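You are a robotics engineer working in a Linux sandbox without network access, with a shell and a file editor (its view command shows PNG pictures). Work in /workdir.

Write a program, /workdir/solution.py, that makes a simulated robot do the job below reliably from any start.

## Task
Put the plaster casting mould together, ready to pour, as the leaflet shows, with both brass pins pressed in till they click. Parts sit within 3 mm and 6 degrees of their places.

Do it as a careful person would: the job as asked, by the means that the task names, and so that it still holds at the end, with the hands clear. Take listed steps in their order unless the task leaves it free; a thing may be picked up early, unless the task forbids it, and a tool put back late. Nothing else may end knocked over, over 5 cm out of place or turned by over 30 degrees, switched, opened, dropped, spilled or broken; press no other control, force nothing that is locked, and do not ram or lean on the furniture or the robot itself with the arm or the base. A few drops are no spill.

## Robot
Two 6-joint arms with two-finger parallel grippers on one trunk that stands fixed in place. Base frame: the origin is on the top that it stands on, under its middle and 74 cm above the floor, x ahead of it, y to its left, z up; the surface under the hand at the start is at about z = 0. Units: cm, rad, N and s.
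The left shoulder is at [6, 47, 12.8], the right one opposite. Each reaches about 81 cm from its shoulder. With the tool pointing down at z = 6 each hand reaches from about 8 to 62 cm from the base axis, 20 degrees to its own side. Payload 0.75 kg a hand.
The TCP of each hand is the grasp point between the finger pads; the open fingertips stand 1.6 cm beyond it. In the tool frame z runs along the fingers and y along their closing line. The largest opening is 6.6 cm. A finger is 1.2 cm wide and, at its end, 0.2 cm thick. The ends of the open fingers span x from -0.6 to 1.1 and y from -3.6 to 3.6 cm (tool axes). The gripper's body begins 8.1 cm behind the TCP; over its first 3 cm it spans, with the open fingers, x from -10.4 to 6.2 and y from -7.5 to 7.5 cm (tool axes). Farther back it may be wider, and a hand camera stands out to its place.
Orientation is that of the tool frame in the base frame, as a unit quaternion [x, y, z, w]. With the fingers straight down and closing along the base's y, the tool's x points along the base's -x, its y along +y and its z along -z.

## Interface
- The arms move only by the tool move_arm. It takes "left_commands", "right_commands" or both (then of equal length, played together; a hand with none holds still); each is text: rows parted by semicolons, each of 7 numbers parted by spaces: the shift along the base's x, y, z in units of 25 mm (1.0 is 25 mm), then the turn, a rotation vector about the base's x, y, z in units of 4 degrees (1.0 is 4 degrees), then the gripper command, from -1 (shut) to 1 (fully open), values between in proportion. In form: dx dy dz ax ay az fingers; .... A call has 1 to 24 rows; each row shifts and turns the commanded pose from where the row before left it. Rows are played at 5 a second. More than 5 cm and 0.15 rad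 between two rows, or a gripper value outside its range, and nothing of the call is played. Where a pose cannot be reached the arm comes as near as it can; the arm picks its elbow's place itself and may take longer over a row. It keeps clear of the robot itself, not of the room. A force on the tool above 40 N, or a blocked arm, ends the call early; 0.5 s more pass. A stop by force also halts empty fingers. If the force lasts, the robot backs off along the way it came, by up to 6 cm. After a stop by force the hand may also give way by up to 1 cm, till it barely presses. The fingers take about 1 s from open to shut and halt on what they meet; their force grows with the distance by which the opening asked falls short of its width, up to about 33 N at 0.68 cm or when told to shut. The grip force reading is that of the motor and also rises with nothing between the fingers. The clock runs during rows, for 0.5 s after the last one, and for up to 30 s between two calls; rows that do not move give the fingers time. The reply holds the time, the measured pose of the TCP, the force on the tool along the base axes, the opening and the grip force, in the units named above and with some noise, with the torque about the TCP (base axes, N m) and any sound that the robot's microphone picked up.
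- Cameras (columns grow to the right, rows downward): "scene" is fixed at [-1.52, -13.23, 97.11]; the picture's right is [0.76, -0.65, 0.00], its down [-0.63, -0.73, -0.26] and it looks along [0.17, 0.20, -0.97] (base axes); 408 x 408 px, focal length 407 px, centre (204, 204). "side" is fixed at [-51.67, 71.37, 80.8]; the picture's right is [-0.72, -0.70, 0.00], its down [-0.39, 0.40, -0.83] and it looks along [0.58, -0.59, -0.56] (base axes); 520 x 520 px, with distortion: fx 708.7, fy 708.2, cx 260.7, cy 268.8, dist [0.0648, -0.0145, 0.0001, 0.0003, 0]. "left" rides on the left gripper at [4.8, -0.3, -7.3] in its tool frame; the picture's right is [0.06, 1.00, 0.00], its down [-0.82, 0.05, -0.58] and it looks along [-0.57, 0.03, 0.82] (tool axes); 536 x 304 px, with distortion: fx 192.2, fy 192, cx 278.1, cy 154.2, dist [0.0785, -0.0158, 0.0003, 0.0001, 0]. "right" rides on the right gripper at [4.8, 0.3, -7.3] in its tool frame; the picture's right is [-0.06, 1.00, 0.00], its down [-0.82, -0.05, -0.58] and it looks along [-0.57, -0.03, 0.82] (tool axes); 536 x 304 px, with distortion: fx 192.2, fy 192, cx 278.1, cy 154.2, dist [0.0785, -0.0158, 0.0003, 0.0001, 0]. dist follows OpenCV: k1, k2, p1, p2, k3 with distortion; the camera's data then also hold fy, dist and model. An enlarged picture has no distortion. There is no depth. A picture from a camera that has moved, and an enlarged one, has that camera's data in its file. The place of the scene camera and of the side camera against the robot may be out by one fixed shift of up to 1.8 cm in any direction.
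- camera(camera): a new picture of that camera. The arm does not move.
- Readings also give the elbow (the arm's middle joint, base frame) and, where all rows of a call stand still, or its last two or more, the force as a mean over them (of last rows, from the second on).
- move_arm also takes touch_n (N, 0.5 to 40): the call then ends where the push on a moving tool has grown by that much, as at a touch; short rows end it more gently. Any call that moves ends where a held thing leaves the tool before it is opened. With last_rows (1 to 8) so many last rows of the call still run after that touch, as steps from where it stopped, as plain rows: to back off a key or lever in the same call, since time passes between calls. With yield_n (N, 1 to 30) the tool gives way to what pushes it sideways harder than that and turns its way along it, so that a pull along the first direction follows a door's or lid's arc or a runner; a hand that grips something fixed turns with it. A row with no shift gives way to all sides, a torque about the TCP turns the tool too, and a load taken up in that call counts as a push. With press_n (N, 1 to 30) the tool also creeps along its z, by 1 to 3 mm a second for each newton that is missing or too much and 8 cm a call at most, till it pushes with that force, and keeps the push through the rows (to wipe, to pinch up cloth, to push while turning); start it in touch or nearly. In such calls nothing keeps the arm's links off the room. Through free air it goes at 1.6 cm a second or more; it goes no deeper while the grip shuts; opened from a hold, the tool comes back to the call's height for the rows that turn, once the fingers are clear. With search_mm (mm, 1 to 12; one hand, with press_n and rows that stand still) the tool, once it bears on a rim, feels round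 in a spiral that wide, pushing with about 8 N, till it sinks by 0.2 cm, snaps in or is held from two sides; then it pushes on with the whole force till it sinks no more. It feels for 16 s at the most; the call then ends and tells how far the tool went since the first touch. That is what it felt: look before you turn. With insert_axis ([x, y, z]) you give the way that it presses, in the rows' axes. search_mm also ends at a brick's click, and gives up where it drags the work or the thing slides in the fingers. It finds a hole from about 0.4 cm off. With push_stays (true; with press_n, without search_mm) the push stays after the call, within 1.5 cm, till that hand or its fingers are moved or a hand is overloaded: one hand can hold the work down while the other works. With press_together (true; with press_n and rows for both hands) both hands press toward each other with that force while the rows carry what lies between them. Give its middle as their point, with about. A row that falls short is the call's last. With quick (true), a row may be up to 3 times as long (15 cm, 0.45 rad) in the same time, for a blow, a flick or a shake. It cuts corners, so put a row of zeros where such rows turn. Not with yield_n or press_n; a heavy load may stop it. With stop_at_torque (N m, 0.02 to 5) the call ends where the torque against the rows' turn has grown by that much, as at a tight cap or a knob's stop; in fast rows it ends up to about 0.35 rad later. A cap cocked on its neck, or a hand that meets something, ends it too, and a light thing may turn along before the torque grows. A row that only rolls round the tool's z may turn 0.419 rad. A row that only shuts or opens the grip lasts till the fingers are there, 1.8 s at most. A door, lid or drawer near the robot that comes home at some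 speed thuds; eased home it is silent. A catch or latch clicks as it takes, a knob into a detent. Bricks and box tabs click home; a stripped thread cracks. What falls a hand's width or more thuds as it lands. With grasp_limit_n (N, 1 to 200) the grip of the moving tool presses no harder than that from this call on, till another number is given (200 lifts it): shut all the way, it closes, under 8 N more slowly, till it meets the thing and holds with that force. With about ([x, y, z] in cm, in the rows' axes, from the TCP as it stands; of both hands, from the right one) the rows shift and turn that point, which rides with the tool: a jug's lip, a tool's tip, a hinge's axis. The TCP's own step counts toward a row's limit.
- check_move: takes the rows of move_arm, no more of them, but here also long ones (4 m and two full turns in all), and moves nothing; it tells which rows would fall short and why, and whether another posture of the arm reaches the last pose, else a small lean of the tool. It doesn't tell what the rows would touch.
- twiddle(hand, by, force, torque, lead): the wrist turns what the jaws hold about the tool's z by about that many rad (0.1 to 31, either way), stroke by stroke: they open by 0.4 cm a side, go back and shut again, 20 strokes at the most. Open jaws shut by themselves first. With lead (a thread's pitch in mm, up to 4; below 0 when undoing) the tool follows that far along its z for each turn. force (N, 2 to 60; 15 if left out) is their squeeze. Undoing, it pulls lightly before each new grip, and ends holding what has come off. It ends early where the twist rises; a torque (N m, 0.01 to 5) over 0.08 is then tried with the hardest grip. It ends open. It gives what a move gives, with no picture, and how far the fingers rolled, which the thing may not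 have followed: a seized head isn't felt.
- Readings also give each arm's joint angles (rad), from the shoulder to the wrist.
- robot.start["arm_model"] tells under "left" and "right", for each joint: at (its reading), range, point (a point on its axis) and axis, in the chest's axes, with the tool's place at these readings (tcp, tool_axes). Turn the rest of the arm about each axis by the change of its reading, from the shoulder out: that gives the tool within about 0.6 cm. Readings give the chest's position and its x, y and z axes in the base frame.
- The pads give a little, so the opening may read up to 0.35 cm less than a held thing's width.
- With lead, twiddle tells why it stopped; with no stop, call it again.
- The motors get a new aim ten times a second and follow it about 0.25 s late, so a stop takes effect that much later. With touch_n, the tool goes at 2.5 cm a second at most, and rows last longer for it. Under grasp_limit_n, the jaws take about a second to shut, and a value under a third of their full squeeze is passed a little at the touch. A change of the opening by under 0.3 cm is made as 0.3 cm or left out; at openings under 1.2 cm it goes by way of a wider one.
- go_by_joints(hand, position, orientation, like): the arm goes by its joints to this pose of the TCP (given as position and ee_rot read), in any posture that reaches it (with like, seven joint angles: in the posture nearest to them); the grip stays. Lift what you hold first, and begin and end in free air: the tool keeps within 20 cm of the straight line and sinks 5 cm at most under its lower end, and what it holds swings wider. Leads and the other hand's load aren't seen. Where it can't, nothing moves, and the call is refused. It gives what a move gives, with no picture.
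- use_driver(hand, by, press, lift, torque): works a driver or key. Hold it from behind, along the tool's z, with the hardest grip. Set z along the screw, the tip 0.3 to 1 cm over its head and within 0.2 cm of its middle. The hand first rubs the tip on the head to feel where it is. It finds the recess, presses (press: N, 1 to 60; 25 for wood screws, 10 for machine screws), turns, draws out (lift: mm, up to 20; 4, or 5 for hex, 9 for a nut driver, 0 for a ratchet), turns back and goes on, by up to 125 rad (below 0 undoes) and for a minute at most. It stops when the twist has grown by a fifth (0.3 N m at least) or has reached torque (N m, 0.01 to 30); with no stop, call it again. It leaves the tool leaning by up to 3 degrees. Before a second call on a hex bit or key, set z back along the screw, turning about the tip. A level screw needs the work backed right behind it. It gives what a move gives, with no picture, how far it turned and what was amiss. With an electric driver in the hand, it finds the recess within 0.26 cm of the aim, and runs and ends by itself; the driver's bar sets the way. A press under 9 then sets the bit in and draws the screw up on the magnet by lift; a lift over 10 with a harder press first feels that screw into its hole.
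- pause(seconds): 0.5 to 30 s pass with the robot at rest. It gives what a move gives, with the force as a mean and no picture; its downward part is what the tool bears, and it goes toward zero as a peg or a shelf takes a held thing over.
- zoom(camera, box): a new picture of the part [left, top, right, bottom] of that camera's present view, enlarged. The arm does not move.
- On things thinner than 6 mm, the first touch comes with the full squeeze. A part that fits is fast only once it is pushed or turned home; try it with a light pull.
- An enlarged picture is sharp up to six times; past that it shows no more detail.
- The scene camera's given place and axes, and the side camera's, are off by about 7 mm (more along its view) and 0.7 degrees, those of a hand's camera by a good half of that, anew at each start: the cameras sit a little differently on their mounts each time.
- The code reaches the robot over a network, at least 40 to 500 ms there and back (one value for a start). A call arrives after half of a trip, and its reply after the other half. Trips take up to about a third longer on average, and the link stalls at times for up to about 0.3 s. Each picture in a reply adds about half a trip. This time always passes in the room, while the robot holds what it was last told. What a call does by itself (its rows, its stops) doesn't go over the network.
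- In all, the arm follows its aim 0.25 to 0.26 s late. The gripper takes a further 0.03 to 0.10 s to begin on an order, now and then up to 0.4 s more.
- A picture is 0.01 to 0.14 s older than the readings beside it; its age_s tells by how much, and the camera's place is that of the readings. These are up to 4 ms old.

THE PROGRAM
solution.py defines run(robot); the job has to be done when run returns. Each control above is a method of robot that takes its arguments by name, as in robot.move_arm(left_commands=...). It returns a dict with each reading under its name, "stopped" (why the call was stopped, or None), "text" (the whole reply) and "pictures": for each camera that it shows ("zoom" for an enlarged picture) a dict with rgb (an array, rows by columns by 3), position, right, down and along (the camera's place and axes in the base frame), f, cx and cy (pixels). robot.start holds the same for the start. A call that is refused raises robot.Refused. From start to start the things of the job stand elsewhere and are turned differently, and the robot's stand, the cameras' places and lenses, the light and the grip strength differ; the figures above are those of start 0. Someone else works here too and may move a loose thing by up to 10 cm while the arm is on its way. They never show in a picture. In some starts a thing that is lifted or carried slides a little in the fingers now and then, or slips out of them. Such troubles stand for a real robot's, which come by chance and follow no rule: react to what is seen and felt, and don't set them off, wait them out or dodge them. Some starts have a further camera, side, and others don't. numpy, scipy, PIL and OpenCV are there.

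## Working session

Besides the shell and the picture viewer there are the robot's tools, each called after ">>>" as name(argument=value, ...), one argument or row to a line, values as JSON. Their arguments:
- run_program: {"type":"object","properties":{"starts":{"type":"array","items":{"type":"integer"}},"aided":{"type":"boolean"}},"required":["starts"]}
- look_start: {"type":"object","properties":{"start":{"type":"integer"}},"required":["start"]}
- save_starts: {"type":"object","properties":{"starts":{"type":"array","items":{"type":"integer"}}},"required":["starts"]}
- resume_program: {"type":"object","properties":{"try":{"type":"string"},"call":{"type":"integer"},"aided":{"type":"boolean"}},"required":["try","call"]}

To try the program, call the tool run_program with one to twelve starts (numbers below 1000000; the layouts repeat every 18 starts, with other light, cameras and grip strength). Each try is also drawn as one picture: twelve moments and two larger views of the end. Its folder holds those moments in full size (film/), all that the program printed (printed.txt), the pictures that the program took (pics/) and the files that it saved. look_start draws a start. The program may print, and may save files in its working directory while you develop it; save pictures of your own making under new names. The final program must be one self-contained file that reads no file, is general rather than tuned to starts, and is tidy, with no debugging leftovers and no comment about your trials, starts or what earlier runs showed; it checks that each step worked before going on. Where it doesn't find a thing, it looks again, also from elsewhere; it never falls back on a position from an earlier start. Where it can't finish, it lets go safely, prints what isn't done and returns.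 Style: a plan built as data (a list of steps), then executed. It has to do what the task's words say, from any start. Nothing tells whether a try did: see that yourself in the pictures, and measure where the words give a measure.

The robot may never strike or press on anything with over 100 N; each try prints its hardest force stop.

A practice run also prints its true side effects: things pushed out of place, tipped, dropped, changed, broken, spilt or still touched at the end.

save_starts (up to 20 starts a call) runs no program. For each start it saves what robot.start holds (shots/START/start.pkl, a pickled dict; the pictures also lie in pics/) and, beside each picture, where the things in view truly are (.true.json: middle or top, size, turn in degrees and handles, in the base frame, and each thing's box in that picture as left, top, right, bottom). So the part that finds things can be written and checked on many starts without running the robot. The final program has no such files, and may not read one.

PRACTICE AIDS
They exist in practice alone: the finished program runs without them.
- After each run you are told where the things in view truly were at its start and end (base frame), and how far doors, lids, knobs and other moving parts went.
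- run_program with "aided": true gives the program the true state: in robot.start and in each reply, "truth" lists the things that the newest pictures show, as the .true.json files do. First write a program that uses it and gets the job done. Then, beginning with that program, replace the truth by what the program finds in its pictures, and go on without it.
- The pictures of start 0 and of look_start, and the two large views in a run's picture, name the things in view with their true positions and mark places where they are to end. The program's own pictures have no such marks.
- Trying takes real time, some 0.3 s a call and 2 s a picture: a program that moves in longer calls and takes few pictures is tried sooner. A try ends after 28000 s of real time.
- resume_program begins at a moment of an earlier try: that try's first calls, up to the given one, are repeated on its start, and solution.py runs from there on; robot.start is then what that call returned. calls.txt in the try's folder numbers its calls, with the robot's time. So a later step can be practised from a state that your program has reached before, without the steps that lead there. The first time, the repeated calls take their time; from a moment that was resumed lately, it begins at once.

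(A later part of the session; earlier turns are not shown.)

```bash
cd /workdir && cat src/30_*
```

```text
# ------------------------------------------------------------------ pictures

MOST_EVIDENCE = 12          # the errors along one outline go together, so it counts as no more readings than this
OPPONENT = np.array([[1 / 3, 1 / 3, 1 / 3], [1.0, -1.0, 0.0], [0.5, 0.5, -1.0]], np.float32)


class View:
    """A pinhole picture with its camera's pose (x right, y down, z along the view)."""

    def __init__(self, rgb, pose, f, centre, white=None):
        self.rgb, self.pose, self.f, self.centre, self.white = rgb, pose, f, np.array(centre, float), white
        self.size = np.array(rgb.shape[1::-1])
        self._maps = {}

    @classmethod
    def of(cls, picture):
        rot = Rotation.from_matrix(np.c_[picture["right"], picture["down"], picture["along"]]).as_matrix()
        rgb, f, centre = picture["rgb"], picture["f"], (picture["cx"] - 0.5, picture["cy"] - 0.5)
        view = cls(rgb, frame(rot, picture["position"]), f, centre)
        if "dist" not in picture:
            return view
        lens = np.array([[f, 0, centre[0]], [0, picture["fy"], centre[1]], [0, 0, 1]])
        ideal = np.array([[f, 0, centre[0]], [0, f, centre[1]], [0, 0, 1]])
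        dist = np.array(picture["dist"], float)
        maps = cv2.initUndistortRectifyMap(lens, dist, None, ideal, tuple(view.size), cv2.CV_32FC1)
        view.rgb = cv2.remap(rgb, *maps, cv2.INTER_LINEAR, borderMode=cv2.BORDER_REPLICATE)
        corners = cv2.undistortPoints(np.array([[(0.0, 0.0)], [view.size]]), lens, dist, P=ideal)
        return view.cut(*corners[:, 0])

    @property
    def eye(self):
        return self.pose[:3, 3]

    def project(self, points):
        local = moved(inverse(self.pose), points)
        return self.centre + self.f * local[..., :2] / np.maximum(local[..., 2:], 0.1)

    def contains(self, pixels, margin=2):
        return np.all((pixels >= margin) & (pixels <= self.size - 1 - margin), -1)

    def on_level(self, pixels, z):
        """Where the rays through pixels meet the level plane at height z."""
        offsets = (np.asarray(pixels, float) - self.centre) / self.f
        rays = offsets @ self.pose[:3, :2].T + self.pose[:3, 2]
        return self.eye + rays * (z - self.eye[2]) / np.minimum(rays[..., 2:], -1e-3)

    def pixels_per_cm(self, point):
        return self.f / max((point - self.eye) @ self.pose[:3, 2], 1.0)

    def cut(self, low, high, scale=1.0):
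        """A part of the picture, resampled."""
        low = np.clip(np.floor(low), 0, self.size - 8).astype(int)
        high = np.clip(np.ceil(high), low + 8, self.size).astype(int)
        rgb = cv2.resize(self.rgb[low[1]:high[1], low[0]:high[0]], None, fx=scale, fy=scale,
                         interpolation=cv2.INTER_AREA if scale < 1 else cv2.INTER_CUBIC)
        return View(rgb, self.pose, self.f * scale, (self.centre - low + 0.5) * scale - 0.5, self.white)

    def patch(self, point, reach, detail):
        """The picture round a point, `detail` pixels to the centimetre, and its share that lies in this picture."""
        scale, half = detail / self.pixels_per_cm(point), int(reach * detail)
        source = self.cut(self.project(point) - half / scale, self.project(point) + half / scale, scale)
        corner = np.round(source.project(point)) - half
        slid = np.c_[np.eye(2), -corner]
        rgb = cv2.warpAffine(source.rgb, slid, (2 * half, 2 * half), borderMode=cv2.BORDER_REPLICATE)
        inside = cv2.warpAffine(np.ones(source.rgb.shape[:2], np.float32), slid, (2 * half, 2 * half))
        return View(rgb, self.pose, source.f, source.centre - corner, self.white), inside

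    def paste(self, other):
        """Lay another picture from the same camera into this one."""
        scale = self.f / other.f
        cv2.warpAffine(other.rgb, np.c_[scale * np.eye(2), self.centre - scale * other.centre], tuple(self.size),
                       self.rgb, cv2.INTER_LINEAR, cv2.BORDER_TRANSPARENT)

    def likeness(self, tint):
        """For each pixel, how well its colour lies in a range of tints."""
        if tint not in self._maps:
            logs = np.log((cv2.GaussianBlur(self.rgb.astype(np.float32), (0, 0), 0.8) + 3) / (self.white + 3))
            excess = 0
            for value, (low, high) in zip((logs @ (1, -1, 0), logs @ (-1, 2, -1)), tint):
                excess += ((value - np.clip(value, low, high)) / min(0.25 * (high - low), 0.08)) ** 2
            self._maps[tint] = np.exp(-excess).astype(np.float32)
        return self._maps[tint]

    def slopes(self, blur):
        """Colour gradients along the columns and the rows, in contrast of a step edge."""
        if blur not in self._maps:
            image = cv2.transform(self.rgb.astype(np.float32), OPPONENT)
            light = cv2.blur(image[..., 0], (41, 41))[..., None] + 25
            image = cv2.GaussianBlur(image, (0, 0), blur)
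            gain = 2.5 * np.hypot(blur, 1.0) / 8 / light
            self._maps[blur] = [cv2.Sobel(image, cv2.CV_32F, *d) * gain for d in ((1, 0), (0, 1))]
        return self._maps[blur]


def sample(image, pixels):
    pixels = pixels.astype(np.float32)
    return cv2.remap(image, pixels[..., 0], pixels[..., 1], cv2.INTER_LINEAR)


@dataclass
class Edges:
    """Edge samples of posed shapes as one view should show them."""
    points: np.ndarray
    pixels: np.ndarray
    normals: np.ndarray
    weights: np.ndarray


def in_sight(view, points, screens):
    """Which points the picture shows, past screens that are each a (shape, pose, margin)."""
    keep = view.contains(view.project(points)) & ((points - view.eye) @ view.pose[:3, 2] > 1)
    for shape, pose, margin in screens:
        if not keep.any():
            break
        to_screen = inverse(pose)
        eye, local = moved(to_screen, view.eye), moved(to_screen, points[keep])
        if np.linalg.norm(np.cross(unit(local - eye), shape.centre - eye), axis=1).min() < shape.radius + margin:
            keep[keep] = ~shape.hides(eye, local, grow=margin)
    return keep


def expected_edges(view, items, screens=()):
    """The visible edge samples of items, each a (shape, pose), with screens in the way."""
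    points, tangents, lengths = [], [], []
    for k, (shape, pose) in enumerate(items):
        index = shape.visible(moved(inverse(pose), view.eye))
        world = moved(pose, shape.points[index])
        keep = in_sight(view, world, [(*item, 0.0) for j, item in enumerate(items) if j != k] + list(screens))
        points.append(world[keep])
        tangents.append(shape.tangents[index[keep]] @ pose[:3, :3].T)
        lengths.append(shape.lengths[index[keep]])
    points, tangents = np.vstack(points), np.vstack(tangents)
    pixels = view.project(points)
    run = (view.project(points + 0.01 * tangents) - pixels) * 100
    weights = np.minimum(np.linalg.norm(run, axis=1) * np.concatenate(lengths), 10.0)
    return Edges(points, pixels, unit(run)[:, ::-1] * (1, -1), weights)


def edge_strength(view, edges, reach, blur):
    """Contrast across each expected edge, at offsets of up to `reach` pixels along its normal."""
    offsets = np.linspace(-reach, reach, 2 * int(np.clip(np.ceil(reach / (0.6 * blur)), 2, 14)) + 1)
    spots = edges.pixels[:, None] + offsets[:, None] * edges.normals[:, None]
    gx, gy = (sample(g, spots) for g in view.slopes(blur))
    nx, ny = edges.normals.T[:, :, None, None]
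    across, along = np.linalg.norm(gx * nx + gy * ny, axis=2), np.linalg.norm(gy * nx - gx * ny, axis=2)
    return offsets, across, along


def edge_peaks(view, edges, reach, blur):
    """Offsets and trust of the picture's edges near each expected edge."""
    offsets, across, along = edge_strength(view, edges, reach, blur)
    before, mid, after = across[:, :-2], across[:, 1:-1], across[:, 2:]
    contrast = np.maximum(mid - 1.5 * along[:, 1:-1], 0)
    trust = ((mid > before) & (mid >= after)) * contrast ** 2 / (contrast ** 2 + 0.08 ** 2)
    between = 0.5 * (before - after) / np.minimum(before - 2 * mid + after, -1e-6)
    return offsets[1:-1] + np.clip(between, -0.5, 0.5) * (offsets[1] - offsets[0]), trust


def agreement(view, items, screens=(), within=1.5):
    """The share of the expected outline that the picture shows, and that outline's length."""
    edges = expected_edges(view, items, screens)
    if len(edges.points) < 5:
        return 0.0, 0.0
    found, trust = edge_peaks(view, edges, 2 * within + 1, 1.0)
    hits = np.max(trust * np.exp(-0.5 * (found / within) ** 2), axis=1)
    return np.average(hits, weights=edges.weights), edges.weights.sum()


def tint_spots(view, shape, pose, screens=()):
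    """Pixels on a posed shape, and pixels close round it."""
    eye = moved(inverse(pose), view.eye)
    round_it = shape.outer[~shape.hides(eye, eye + 3 * (shape.outer - eye), grow=0.25)]
    spots = (moved(pose, local) for local in (shape.inner, round_it))
    return [view.project(points[in_sight(view, points, screens)]) for points in spots]


def quality(view, kind, pose, screens=()):
    """How well the picture shows a thing at a pose, by edges and colour, and the share of it that is in sight."""
    within = np.clip(0.1 * view.pixels_per_cm(moved(pose, kind.shape.centre)), 1.0, 2.0)
    edge_score, length = agreement(view, [(kind.shape, pose)], screens, within)
    seen = in_sight(view, moved(pose, kind.shape.inner), screens).mean()
    if length < 15 or not seen:
        return 0.0, 0.0
    on, beside = tint_spots(view, kind.tinted, pose, screens)
    if view.white is None or not kind.tint_weight or not len(on) or not len(beside):
        return edge_score, seen
    fill, spill = (sample(view.likeness(kind.tint), spots[None]).mean() for spots in (on, beside))
    return (edge_score + kind.tint_weight * (fill - SPILL * spill)) / (1 + kind.tint_weight), seen


def twisted(twist, about):
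    """The rigid motion of a shift and a turn about a point."""
    return shift(twist[:3]) @ turn(twist[3:], about)


def pixel_slopes(view, edges, about):
    """How far each edge sample moves along its normal for each part of a twist about a point."""
    local = moved(inverse(view.pose), edges.points)
    lean = np.sum(edges.normals * local[:, :2], 1) / local[:, 2]
    pull = np.c_[edges.normals, -lean] @ view.pose[:3, :3].T * (view.f / local[:, 2:])
    return np.c_[pull, np.cross(edges.points - about, pull)]


@dataclass
class Fit:
    """The twist that lays a shape closest on a picture's edges, and the one to believe, with its covariance."""
    closest: np.ndarray
    twist: np.ndarray
    covariance: np.ndarray


def fit(view, items, doubt, about, screens=(), start=np.zeros(6), reach=10):
    """Twist items about a point till their edges lie on those of a picture.

    `doubt` is the covariance of the twist beforehand, and edges are sought within `reach` pixels of `start`.
    """
    basis = np.linalg.cholesky(doubt)
    state, normal, pull = np.linalg.solve(basis, start), np.zeros((6, 6)), np.zeros(6)
    for reach in [r for r in (12, 8, 5) if r <= reach] + [3.5, 2.5]:
        blur = 1.0 if reach < 6 else 1.5 if reach < 10 else 2.2
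        motion = twisted(basis @ state, about)
        edges = expected_edges(view, [(shape, motion @ pose) for shape, pose in items], screens)
        if len(edges.points) < 4:
            break
        slope, before = pixel_slopes(view, edges, moved(motion, about)) @ basis, state
        found, trust = edge_peaks(view, edges, reach + blur, blur)
        for width in reach * np.array([0.7, 0.55, 0.42, 0.33, 0.26, 0.26]):
            near = trust * np.exp(-0.5 * ((found - (slope @ (state - before))[:, None]) / width) ** 2)
            total = near.sum(1)
            target = np.sum(near * found, 1) / (total + 1e-9) + slope @ before
            weighted = slope.T * (edges.weights / 12 * total / (total + 0.3) / max(0.5 * width, 0.5) ** 2)
            normal, pull = weighted @ slope, weighted @ target
            state = np.linalg.solve(normal + np.eye(6), pull)
        normal, pull = (term / (1 + edges.weights.sum() / 12 / MOST_EVIDENCE) for term in (normal, pull))
    covariance = np.linalg.inv(normal + np.eye(6))
    return Fit(basis @ state, basis @ covariance @ pull, basis @ covariance @ basis.T)


def fitted_pose(view, kind, pose, doubt, screens=(), reach=8):
    about = moved(pose, kind.shape.centre)
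    return twisted(fit(view, [(kind.shape, pose)], doubt, about, screens, reach=reach).closest, about) @ pose


def spread(shifts, turns):
    """The covariance of a twist whose parts are independent."""
    return np.diag(np.r_[np.broadcast_to(shifts, 3), np.broadcast_to(turns, 3)] ** 2)


# ------------------------------------------------------------------ searching a picture

HEADINGS = 12
SPILL = 0.7


def heading_maps(view):
    """For each edge direction, how clearly the picture shows such an edge at each pixel."""
    gx, gy = view.slopes(1.0)
    xx, xy, yy = (np.einsum("ijk,ijk->ij", a, b) for a, b in ((gx, gx), (gx, gy), (gy, gy)))
    strength = np.hypot(xx - yy, 2 * xy) + 1e-9
    cos, sin, strength = (xx - yy) / strength, 2 * xy / strength, strength / (strength + 0.1 ** 2)
    angles = np.arange(HEADINGS, dtype=np.float32)[:, None, None] * np.float32(2 * np.pi / HEADINGS)
    return strength * (np.maximum(cos * np.cos(angles) + sin * np.sin(angles), 0) ** 2 - 0.25) / np.float32(0.75)


def slide(maps, layers, pixels, reach):
    """The mean of the maps' layers over some pixels, for each shift of up to `reach` pixels."""
    windows = np.lib.stride_tricks.sliding_window_view(maps, (2 * reach + 1,) * 2, axis=(1, 2))
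    col, row = np.clip(np.round(pixels).astype(int) - reach, 0, np.array(windows.shape[2:0:-1]) - 1).T
    return windows[layers, row, col].mean(0)


def slide_edges(maps, edges, reach, most=90):
    """How well edges match for each shift. Edges of all directions count nearly alike, however long they are."""
    headings = np.round(np.arctan2(*edges.normals.T[::-1]) * HEADINGS / np.pi).astype(int) % HEADINGS
    lengths = np.convolve(np.tile(np.bincount(headings, edges.weights, HEADINGS), 3), np.ones(3), "same")
    running = np.cumsum(edges.weights / (lengths[HEADINGS + headings] + 0.1 * edges.weights.sum()))
    pick = np.searchsorted(running, (np.arange(most) + 0.5) / most * running[-1])
    return slide(maps, headings[pick], edges.pixels[pick], reach)


def register(view, items, doubt, about, screens, detail):
    """Fit items to a picture from as many first guesses as their doubt calls for, and give the best fit."""
    def posed(twist):
        return [(shape, twisted(twist, about) @ pose) for shape, pose in items]

    def wander_in(picture, covariance):
        slope = pixel_slopes(picture, expected_edges(picture, items, screens), about)
        return 3 * np.sqrt(np.mean(np.sum(slope @ covariance * slope, 1)))

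    across, scale = np.c_[view.pose[:3, :2].T, np.zeros((2, 3))], view.pixels_per_cm(about)
    sideways = across @ doubt @ across.T
    gain, wander = doubt @ across.T @ np.linalg.inv(sideways), 3 * np.sqrt(np.linalg.eigvalsh(sideways)[-1])
    pixels = view.project(np.vstack([moved(pose, shape.corners) for shape, pose in items]))
    part = view.cut(pixels.min(0) - wander * scale - 30, pixels.max(0) + wander * scale + 30, min(1, 20 / scale))
    slides = wander * scale > 10 and wander * detail > 3
    rest = doubt - gain @ across @ doubt if slides else doubt
    starts = [np.zeros(6)]
    if wander_in(part, rest) > 6:
        starts += list(np.random.default_rng(0).multivariate_normal(starts[0], 1.5 * rest, 10, check_valid="ignore"))
    if slides:
        extent = np.linalg.norm(expected_edges(view, items, screens).points - about, axis=1).max()
        patch, inside = view.patch(about, wander + 1.4 * extent, detail)
        maps, reach = heading_maps(patch) * inside, int(wander * detail)
        shifts = grid(*[np.arange(-reach, reach + 1) / detail] * 2)[:, ::-1]
        odds = 0.01 * np.sum(shifts @ np.linalg.inv(sideways) * shifts, 1)
    best = (-np.inf, None)
    for start in starts:
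        if slides and len((edges := expected_edges(patch, posed(start), screens)).points):
            start = start + gain @ shifts[np.argmax(slide_edges(maps, edges, reach).ravel() - odds)]
        found = fit(part, items, doubt, about, screens, start, 8 if slides else min(wander_in(part, doubt) + 3, 12))
        score = agreement(part, posed(found.closest), screens)[0] if len(starts) > 1 else 1.0
        best = max(best, (score - 0.004 * found.twist @ np.linalg.solve(doubt, found.twist), found), key=lambda e: e[0])
        if best[0] > 0.82:
            break
    return best[1]


def resting_poses(kind, rests, step):
    """The poses in which a thing lies on the plane z = 0 with its middle over the origin."""
    for down, headings in rests:
        lying = turn(swing(np.array(down, float), -Z)) @ shift(-kind.shape.centre)
        lying[2, 3] -= moved(lying, kind.shape.corners)[:, 2].min()
        for heading in np.linspace(0, headings, max(1, round(headings / step)), endpoint=False):
            yield turn(Z * heading) @ lying


def seek(view, kind, tried, reach, places=1, poses=1):
    """Slide a thing in each of some poses over a picture, by up to `reach`. Gives the best, each as (score, pose)."""
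    shape, radius = kind.shape, int(reach * kind.detail)
    patch, inside = view.patch(moved(tried[0], shape.centre), reach + 1.5 * shape.radius + 1, kind.detail)
    weight = 0.0 if view.white is None else kind.tint_weight
    tint = (patch.likeness(kind.tint) * inside)[None] if weight else inside[None]
    if tint.sum() < 0.3 * (kind.tinted.radius * kind.detail) ** 2 * (kind in PARTS) + 1:
        return []
    maps, scores = heading_maps(patch) * inside, []
    for pose in tried:
        score = slide_edges(maps, expected_edges(patch, [(shape, pose)]), radius)
        if weight:
            fill, spill = (slide(tint, 0, spots[::1 + len(spots) // 35], radius)
                           for spots in tint_spots(patch, kind.tinted, pose))
            score = (score + weight * (fill - SPILL * spill)) / (1 + weight)
        scores.append(score.ravel())
    scores, found = np.array(scores), []
    shifts = grid(*[np.arange(-radius, radius + 1)] * 2)[:, ::-1]
    for _ in range(places):
        near = np.linalg.norm(shifts - shifts[scores.max(0).argmax()], axis=1) < 0.8 * shape.radius * kind.detail
        local = np.where(near, scores, -1)
        for k in np.argsort(-local.max(1))[:poses]:
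            middle = moved(tried[k], shape.centre)
            there = patch.on_level(patch.project(middle) + shifts[local[k].argmax()], middle[2])
            found.append((local[k].max(), shift(there - middle) @ tried[k]))
        scores[:, near] = -1
    return found


def ways_to_lie(kind, rests, spot):
    return [shift(spot) @ pose for pose in resting_poses(kind, rests, 4 / (kind.shape.radius * kind.detail))]


def identify(view, kind, spot, rests, screens):
    """The pose of a thing that lies near a spot as the picture bears it out best, with its quality."""
    reach, best = 1 + 0.2 * kind.shape.radius, (0.0, None)
    guesses = [pose for _, pose in seek(view, kind, ways_to_lie(kind, rests, spot), reach, poses=5)]
    if guesses and kind in PARTS:
        leans = [turn(Z * heading) @ turn(X * lean) @ turn(Z * (twist - heading)) for heading, lean, twist in
                 grid(np.arange(0, 360, 45), np.array([8, 15]) * (2 if kind is PIN else 1), (-6, 0, 6)) * DEG]
        tried = [shift(middle) @ lean @ shift(-middle) @ pose
                 for pose in guesses[:2] for middle in [moved(pose, kind.shape.centre)] for lean in leans]
        guesses += [pose for _, pose in seek(view, kind, tried, reach, poses=4)]
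    for pose in guesses:
        pose = fitted_pose(view, kind, pose, spread(0.7, (kind.tilt, kind.tilt, 0.1)), screens)
        score, seen = quality(view, kind, pose, screens)
        score = score * min(seen / 0.35, 1) - 0.8 / kind.shape.radius ** 1.3 * np.linalg.norm(levelling(kind, pose))
        best = max(best, (score, pose), key=lambda entry: entry[0])
    return best


def levelling(kind, pose):
    """The turn that would lay a thing flat in the nearest of its ways to lie."""
    down = -pose[2, :3]
    downs = np.array([twin[:3, :3] @ unit(rest) for rest, _ in kind.rests for twin in kind.twins])
    if kind.is_round:
        downs = downs[:, :1] * unit(down * (1, 1, 0)) + downs * Z
    return swing(pose[:3, :3] @ downs[np.argmax(downs @ down)], -Z)
```

```bash
cd /workdir && cat src/40_*
```

```text
# ------------------------------------------------------------------ what is known of where things are

class Trouble(Exception):
    """Something did not go as meant."""


class GiveUp(Exception):
    """Going on would do more harm than good."""


def carry_twist(pose):
    """The matrix that takes a twist in a frame's own axes to one about the origin."""
    rot = pose[:3, :3]
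    return np.block([[rot, np.cross(pose[:3, 3], rot.T).T], [np.zeros((3, 3)), rot]])


class Belief:
    """One Kalman filter over the errors of all cameras, joints and things, six to a node."""

    def __init__(self):
        self.nodes, self.covariance = [], np.zeros((0, 0))

    def add(self, node, covariance):
        node.belief, node.slot = self, slice(6 * len(self.nodes), 6 * len(self.nodes) + 6)
        self.nodes.append(node)
        self.covariance = np.pad(self.covariance, (0, 6))
        self.covariance[node.slot, node.slot] = covariance
        return node

    def slopes(self, node, about, seen_from=None):
        """How the errors twist a node about a point, relative to another node or to the room."""
        slopes = np.zeros((6, len(self.covariance)))
        for sign, link in ((1, node), (-1, seen_from)):
            while link is not None:
                slopes[:, link.slot] += sign * link.twists()
                link = link.parent
        return carry_twist(shift(-np.asarray(about))) @ slopes

    def doubt(self, slopes):
        return slopes @ self.covariance @ slopes.T

    def restate(self, node, slopes):
        """Let a node's errors be from now on these sums of the present ones."""
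        change = np.eye(len(self.covariance))
        change[node.slot] = slopes
        self.covariance = change @ self.covariance @ change.T

    def absorb(self, slopes, before, mean, after):
        """Take in that a quantity, with covariance `before`, has turned out as `mean` with covariance `after`."""
        gain = self.covariance @ slopes.T @ np.linalg.inv(before)
        self.covariance -= gain @ (before - after) @ gain.T
        self.covariance = (self.covariance + self.covariance.T) / 2
        for node in self.nodes:
            node.correct(gain[node.slot] @ mean)

    @contextmanager
    def on_trial(self):
        """Take back all that has been learnt meanwhile if trouble shows it to be unsound."""
        covariance, states = self.covariance.copy(), [(node, getattr(node, node.state)) for node in self.nodes]
        try:
            yield
        except Trouble:
            self.covariance = covariance
            for node, state in states:
                setattr(node, node.state, state)
            raise

    def measure(self, slopes, values, noise):
        noise = np.diag(np.broadcast_to(noise, len(values)) ** 2.0)
        self.absorb(slopes, self.doubt(slopes) + noise, values, np.zeros_like(noise))


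class Node:
    """A frame whose pose is estimated, in the room or riding on a parent."""
    state = "local"

    def __init__(self, local, parent=None):
        self.local, self.parent = local, parent

    @property
    def pose(self):
        return self.local if self.parent is None else self.parent.pose @ self.local

    def twists(self):
        return carry_twist(self.pose)

    def correct(self, error):
        self.local = self.local @ twisted(error, np.zeros(3))

    def loosen(self, covariance, at):
        """Allow that it has moved by a twist about the origin of frame `at`, in that frame's axes."""
        into = carry_twist(inverse(self.pose) @ at)
        self.belief.covariance[self.slot, self.slot] += into @ covariance @ into.T

    def ride_on(self, parent):
        pose = self.pose
        self.belief.restate(self, carry_twist(inverse(pose)) @ self.belief.slopes(self, np.zeros(3), parent))
        self.parent, self.local = parent, pose if parent is None else inverse(parent.pose) @ pose

    def displace(self, motion):
        """Move the frame by a known motion in its own axes."""
        self.belief.restate(self, carry_twist(inverse(motion)) @ np.eye(len(self.belief.covariance))[self.slot])
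        self.local = self.local @ motion


# ------------------------------------------------------------------ the arms

JOINT_AXES = (2, 1, 1, 2, 1, 2)
JOINT_STEPS = np.array([(0, 0, 0), (0, 0, 0), (5.955, 0, 30), (0, 0, 20), (0, 0, 10), (0, 0, 20)])
JOINT_RANGE = np.array([(-1.05, 1.32), (-1.2, 1.15), (0.5, 2.95), (-2.95, 2.95), (0.28, 2.12), (-2.97, 2.97)])
PARKED = np.array([-0.45, 0.0, 1.2, 0.0, 1.94, -0.45])
PLAY = np.array([5, 11, 7, 1.6, 1.6, 3]) * 1e-3
SAG = np.array([0, -15, -9, 0, 0, 0]) * 1e-3
STIFFNESS = np.array([70, 220, 200, 35, 70, 10]) * 100.0


class Arm:
    """An arm with soft joints. `q` is what its motors read, `aim` what they are told, `offsets` their errors.

    `leads` tells how far its aim must lead each joint before it moves, backward and forward.
    """
    state, parent = "offsets", None

    def __init__(self, robot, name):
        self.robot, self.name = robot, name
        side = 1 if name == "right" else -1
        self.signs = np.array([side, 1, 1, side, 1, side])
        self.shoulder = np.array([6, -47 * side, 12.8])
        self.offsets, self.leads, self.ways = np.zeros(6), SAG + np.outer((-1, 1), PLAY), np.zeros(6)
        self.jaws, self.held, self.grasp, self.clicked, self.calibrated = 1.0, None, None, False, False
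        self.astray, self.failures, self.outlooks = False, [], []
        self.read(robot.start)
        self.aim = self.q

    def frames(self, q):
        """The frame after each joint; the last one is the tool's."""
        angles = q * self.signs
        frames, pose = [], shift(self.shoulder)
        for k, axis in enumerate(JOINT_AXES):
            step = np.tile(shift(JOINT_STEPS[k]), angles.shape[:-1] + (1, 1))
            a, b = (axis + 1) % 3, (axis + 2) % 3
            step[..., a, a] = step[..., b, b] = np.cos(angles[..., k])
            step[..., b, a] = np.sin(angles[..., k])
            step[..., a, b] = -step[..., b, a]
            pose = pose @ step
            frames.append(pose)
        return frames

    def solve(self, poses):
        """The joint angles that put the tool at poses."""
        wrist = poses[..., :3, 3] - 20 * poses[..., :3, 2] - self.shoulder
        upper, crook = np.hypot(5.955, 30), np.arctan2(5.955, 30)
        bend = np.arccos(np.clip((np.sum(wrist ** 2, -1) - upper ** 2 - 900) / (60 * upper), -1, 1))
        lean = (np.arctan2(np.hypot(wrist[..., 0], wrist[..., 1]), wrist[..., 2])
                - np.arctan2(30 * np.sin(bend), upper + 30 * np.cos(bend)))
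        q = np.zeros(poses.shape[:-2] + (6,))
        q[..., 0] = np.arctan2(wrist[..., 1], wrist[..., 0]) * self.signs[0]
        q[..., 1], q[..., 2] = lean - crook, bend + crook
        rot = inverse(self.frames(q)[2]) @ poses
        q[..., 3] = np.arctan2(rot[..., 1, 2], rot[..., 0, 2]) * self.signs[3]
        q[..., 4] = np.arccos(np.clip(rot[..., 2, 2], -1, 1))
        q[..., 5] = np.arctan2(rot[..., 2, 1], -rot[..., 2, 0]) * self.signs[5]
        return q

    def readings_at(self, poses):
        return self.solve(poses) - self.offsets

    def pose_at(self, q):
        return self.frames(q + self.offsets)[5]

    @property
    def pose(self):
        return self.pose_at(self.q)

    def twists(self):
        frames = self.frames(self.q + self.offsets)
        return np.array([carry_twist(f)[:, 3 + axis] for f, axis in zip(frames, JOINT_AXES)]).T * self.signs

    def correct(self, error):
        self.offsets = self.offsets + error

    def loosen(self, angles):
        self.belief.covariance[self.slot, self.slot] += np.diag(np.broadcast_to(angles, 6) ** 2)

    def fingers(self, shapes):
        return [(shape, self.pose @ shift(0, side * self.width / 2, 0)) for shape, side in zip(shapes, SIDES)]

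    def read(self, reply):
        pose = self.frames(np.delete(reply[f"{self.name}_joint angles"], 2))[5]
        pose[:3, 3] = reply[f"{self.name}_position"]
        self.q, self.width = self.solve(pose), reply[f"{self.name}_gripper_width"]
        self.force = np.array(reply.get(f"{self.name}_mean force", reply[f"{self.name}_ft_force"]))
        self.clicked |= any(sound in reply["text"] for sound in ("click", "snap"))

    def send(self, aims, rest=2):
        """Play a row for each of the joint aims, then some that stand still."""
        aims = np.array([self.aim, *aims])
        aims = np.vstack([aims, np.tile(aims[-1], (rest, 1))])
        self.loosen(np.sqrt(np.abs(np.diff(aims, axis=0)).sum()) * np.array([4, 4, 4, 8, 8, 8]) * 1e-4)
        while len(aims) > 1:
            poses = self.frames(aims[:25])[5]
            rows = np.c_[np.diff(poses[:, :3, 3], axis=0) / 2.5, rotvec_of(poses[1:] @ inverse(poses[:-1])) / (4 * DEG)]
            text = ";".join(" ".join(f"{value:.5f}" for value in (*row, self.jaws)) for row in rows)
            reply = self.robot.move_arm(**{f"{self.name}_commands": text})
            self.read(reply)
            self.aim, aims = aims[len(rows)], aims[24:]
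            if reply["stopped"] or np.abs(self.aim - self.q).max() > 0.25:
                self.aim, self.astray = self.q, True
                raise Trouble(f"the {self.name} arm was stopped: {reply['stopped'] or 'it fell short'}")

    def paced(self, corners, pace):
        """Joint angles, one set a row, along straight legs between corners, starting and ending gently."""
        fine = np.vstack([np.linspace(a, b, 20) for a, b in zip(corners[:-1], corners[1:])])
        poses = self.frames(fine)[5]
        lengths = np.max([np.linalg.norm(np.diff(poses[:, :3, 3], axis=0), axis=1) / 3.2,
                          np.linalg.norm(rotvec_of(poses[1:] @ inverse(poses[:-1])), axis=1) / 0.1,
                          np.abs(np.diff(fine, axis=0)).max(1) / 0.12], axis=0)
        covered = np.r_[0, np.cumsum(lengths)] / pace
        rows = np.arange(int(covered[-1]) + 1 + 2 * (covered[-1] > 1))
        shares = np.cumsum(np.minimum(np.minimum(rows + 1, len(rows) - rows), 3))
        return np.array([np.interp(shares / shares[-1] * covered[-1], covered, joint) for joint in fine.T]).T

    def follow(self, corners, pace=1.0):
        """Pass through joint readings in free air, and learn from the end how far the aims must lead."""
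        start, anchor, ways, aims = self.q, self.q, np.zeros(6), []
        for q in self.paced([start, *corners], pace):
            going = np.abs(q - anchor) > 0.0007
            ways, anchor = np.where(going, np.sign(q - anchor), ways), np.where(going, q, anchor)
            aims.append(q + self.lead(ways))
        self.send(aims)
        error, went = self.aim - self.q - self.lead(ways), self.q - start
        if np.abs(went).max() > 0.15:
            self.leads += error * (ways != 0)
        else:
            self.leads += [ways < 0, ways > 0] * np.where(went * ways > 0.001, 0.6, 1.0) * error
        play = np.clip((self.leads[1] - self.leads[0]) / 2, 0.3 * PLAY, 2 * PLAY)
        self.leads = np.clip(self.leads.mean(0), SAG - 0.03, SAG + 0.03) + np.outer((-1, 1), play)
        self.ways = np.where(ways != 0, ways, self.ways)

    def lead(self, ways):
        """By how much the aims must lead the joints to move them in these directions, or to leave them at rest."""
        return np.select([ways < 0, ways > 0], self.leads, np.clip(self.aim - self.q, *self.leads))

    def glide(self, pose, pace=0.5):
        """Move the tool along a straight line."""
        start = self.pose
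        shares = np.linspace(0, 1, 2 + int(gap(start, pose)[0]))[1:]
        corners = self.readings_at(np.array([blend(start, pose, share) for share in shares]))
        if np.abs(np.diff([self.q, *corners], axis=0)).max() > 0.5 or posture_room(corners).min() < -0.04:
            raise Trouble(f"the {self.name} arm cannot go straight there")
        self.follow(corners, pace)

    def slopes_at(self, point):
        """How each joint shifts and turns a point that rides on the tool."""
        return carry_twist(shift(-moved(self.pose, point))) @ self.twists()

    def settle(self, pose, within, point=TIP):
        """Bring the tool to a pose, trimming with as few joints as will do, since each that moves may overshoot."""
        if gap(pose, self.pose)[0] > 0.3 or gap(pose, self.pose)[1] > 0.03:
            self.glide(pose)
        weights = 1 / np.array([within, within, 1.5 * within, *[0.008 + within / 15] * 3])
        for _ in range(8):
            miss = weights * np.r_[moved(pose, point) - moved(self.pose, point), rotvec_of(pose @ inverse(self.pose))]
            if miss @ miss < 1.5:
                return
            slopes, used = weights[:, None] * self.slopes_at(point), grid(*[(0, 1)] * 6)[1:]
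            steps = np.linalg.pinv(slopes * used[:, None]) @ miss
            risks = used * np.where(steps * self.ways > 0, 0.0006, 0.0016) * np.linalg.norm(slopes, axis=0)
            misses = np.sum((steps @ slopes.T - miss) ** 2 + risks ** 2, axis=1)
            if misses.min() > 0.9 * miss @ miss:
                return
            self.follow([self.q + steps[misses.argmin()]])

    def push(self, way, depth, limit, point=TIP):
        """Go along a direction by `depth`, or till a click, or till a force of `limit` gets the tool no farther.

        Tells how far it went, and leaves the arm at ease.
        """
        start, first, gone, force, self.clicked = self.pose, self.q, 0.0, 0.0, False
        ways = self.readings_at(shift(min(depth, 1.0) * way) @ start) - first
        lead = self.lead(ways * (np.abs(ways) > 0.001))
        while gone < depth - 0.07 and force <= limit and not self.clicked and np.linalg.norm(self.force) < 34:
            ahead = self.readings_at(shift(min(gone + 0.22, depth) * way) @ start)
            self.send([ahead + lead + force * way @ self.slopes_at(point)[:3] / STIFFNESS])
            before, gone = gone, way @ (moved(self.pose, point) - moved(start, point))
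            force = max(force + 3.0 * (gone - before < 0.06) - 3.0 * (gone - before > 0.3), 0.0)
        if force:
            self.send(self.paced([self.aim, self.q + self.leads.mean(0)], 0.5))
        return gone

    def set_jaws(self, opening):
        jaws = 2 * min(opening, WIDEST) / WIDEST - 1
        if abs(jaws - self.jaws) > 0.01:
            self.jaws = jaws
            self.send([], rest=4)

    def take_over(self, rise):
        """Rise by the joints, so that their aims are known from here on."""
        aim = np.clip(self.readings_at(shift(0, 0, rise) @ self.pose), *JOINT_RANGE.T)
        pose = self.frames(aim)[5]
        self.read(self.robot.go_by_joints(hand=self.name, position=pose[:3, 3].tolist(),
                                          orientation=Rotation.from_matrix(pose[:3, :3]).as_quat().tolist(),
                                          like=np.insert(aim, 2, 0).tolist()))
        self.aim, self.astray, self.leads = aim, False, SAG + np.outer((-1, 1), PLAY)


def posture_room(q):
    """How far each posture is from the nearest end of a joint's working range."""
    return np.minimum(q - JOINT_RANGE[:, 0], JOINT_RANGE[:, 1] - q).min(-1)
```

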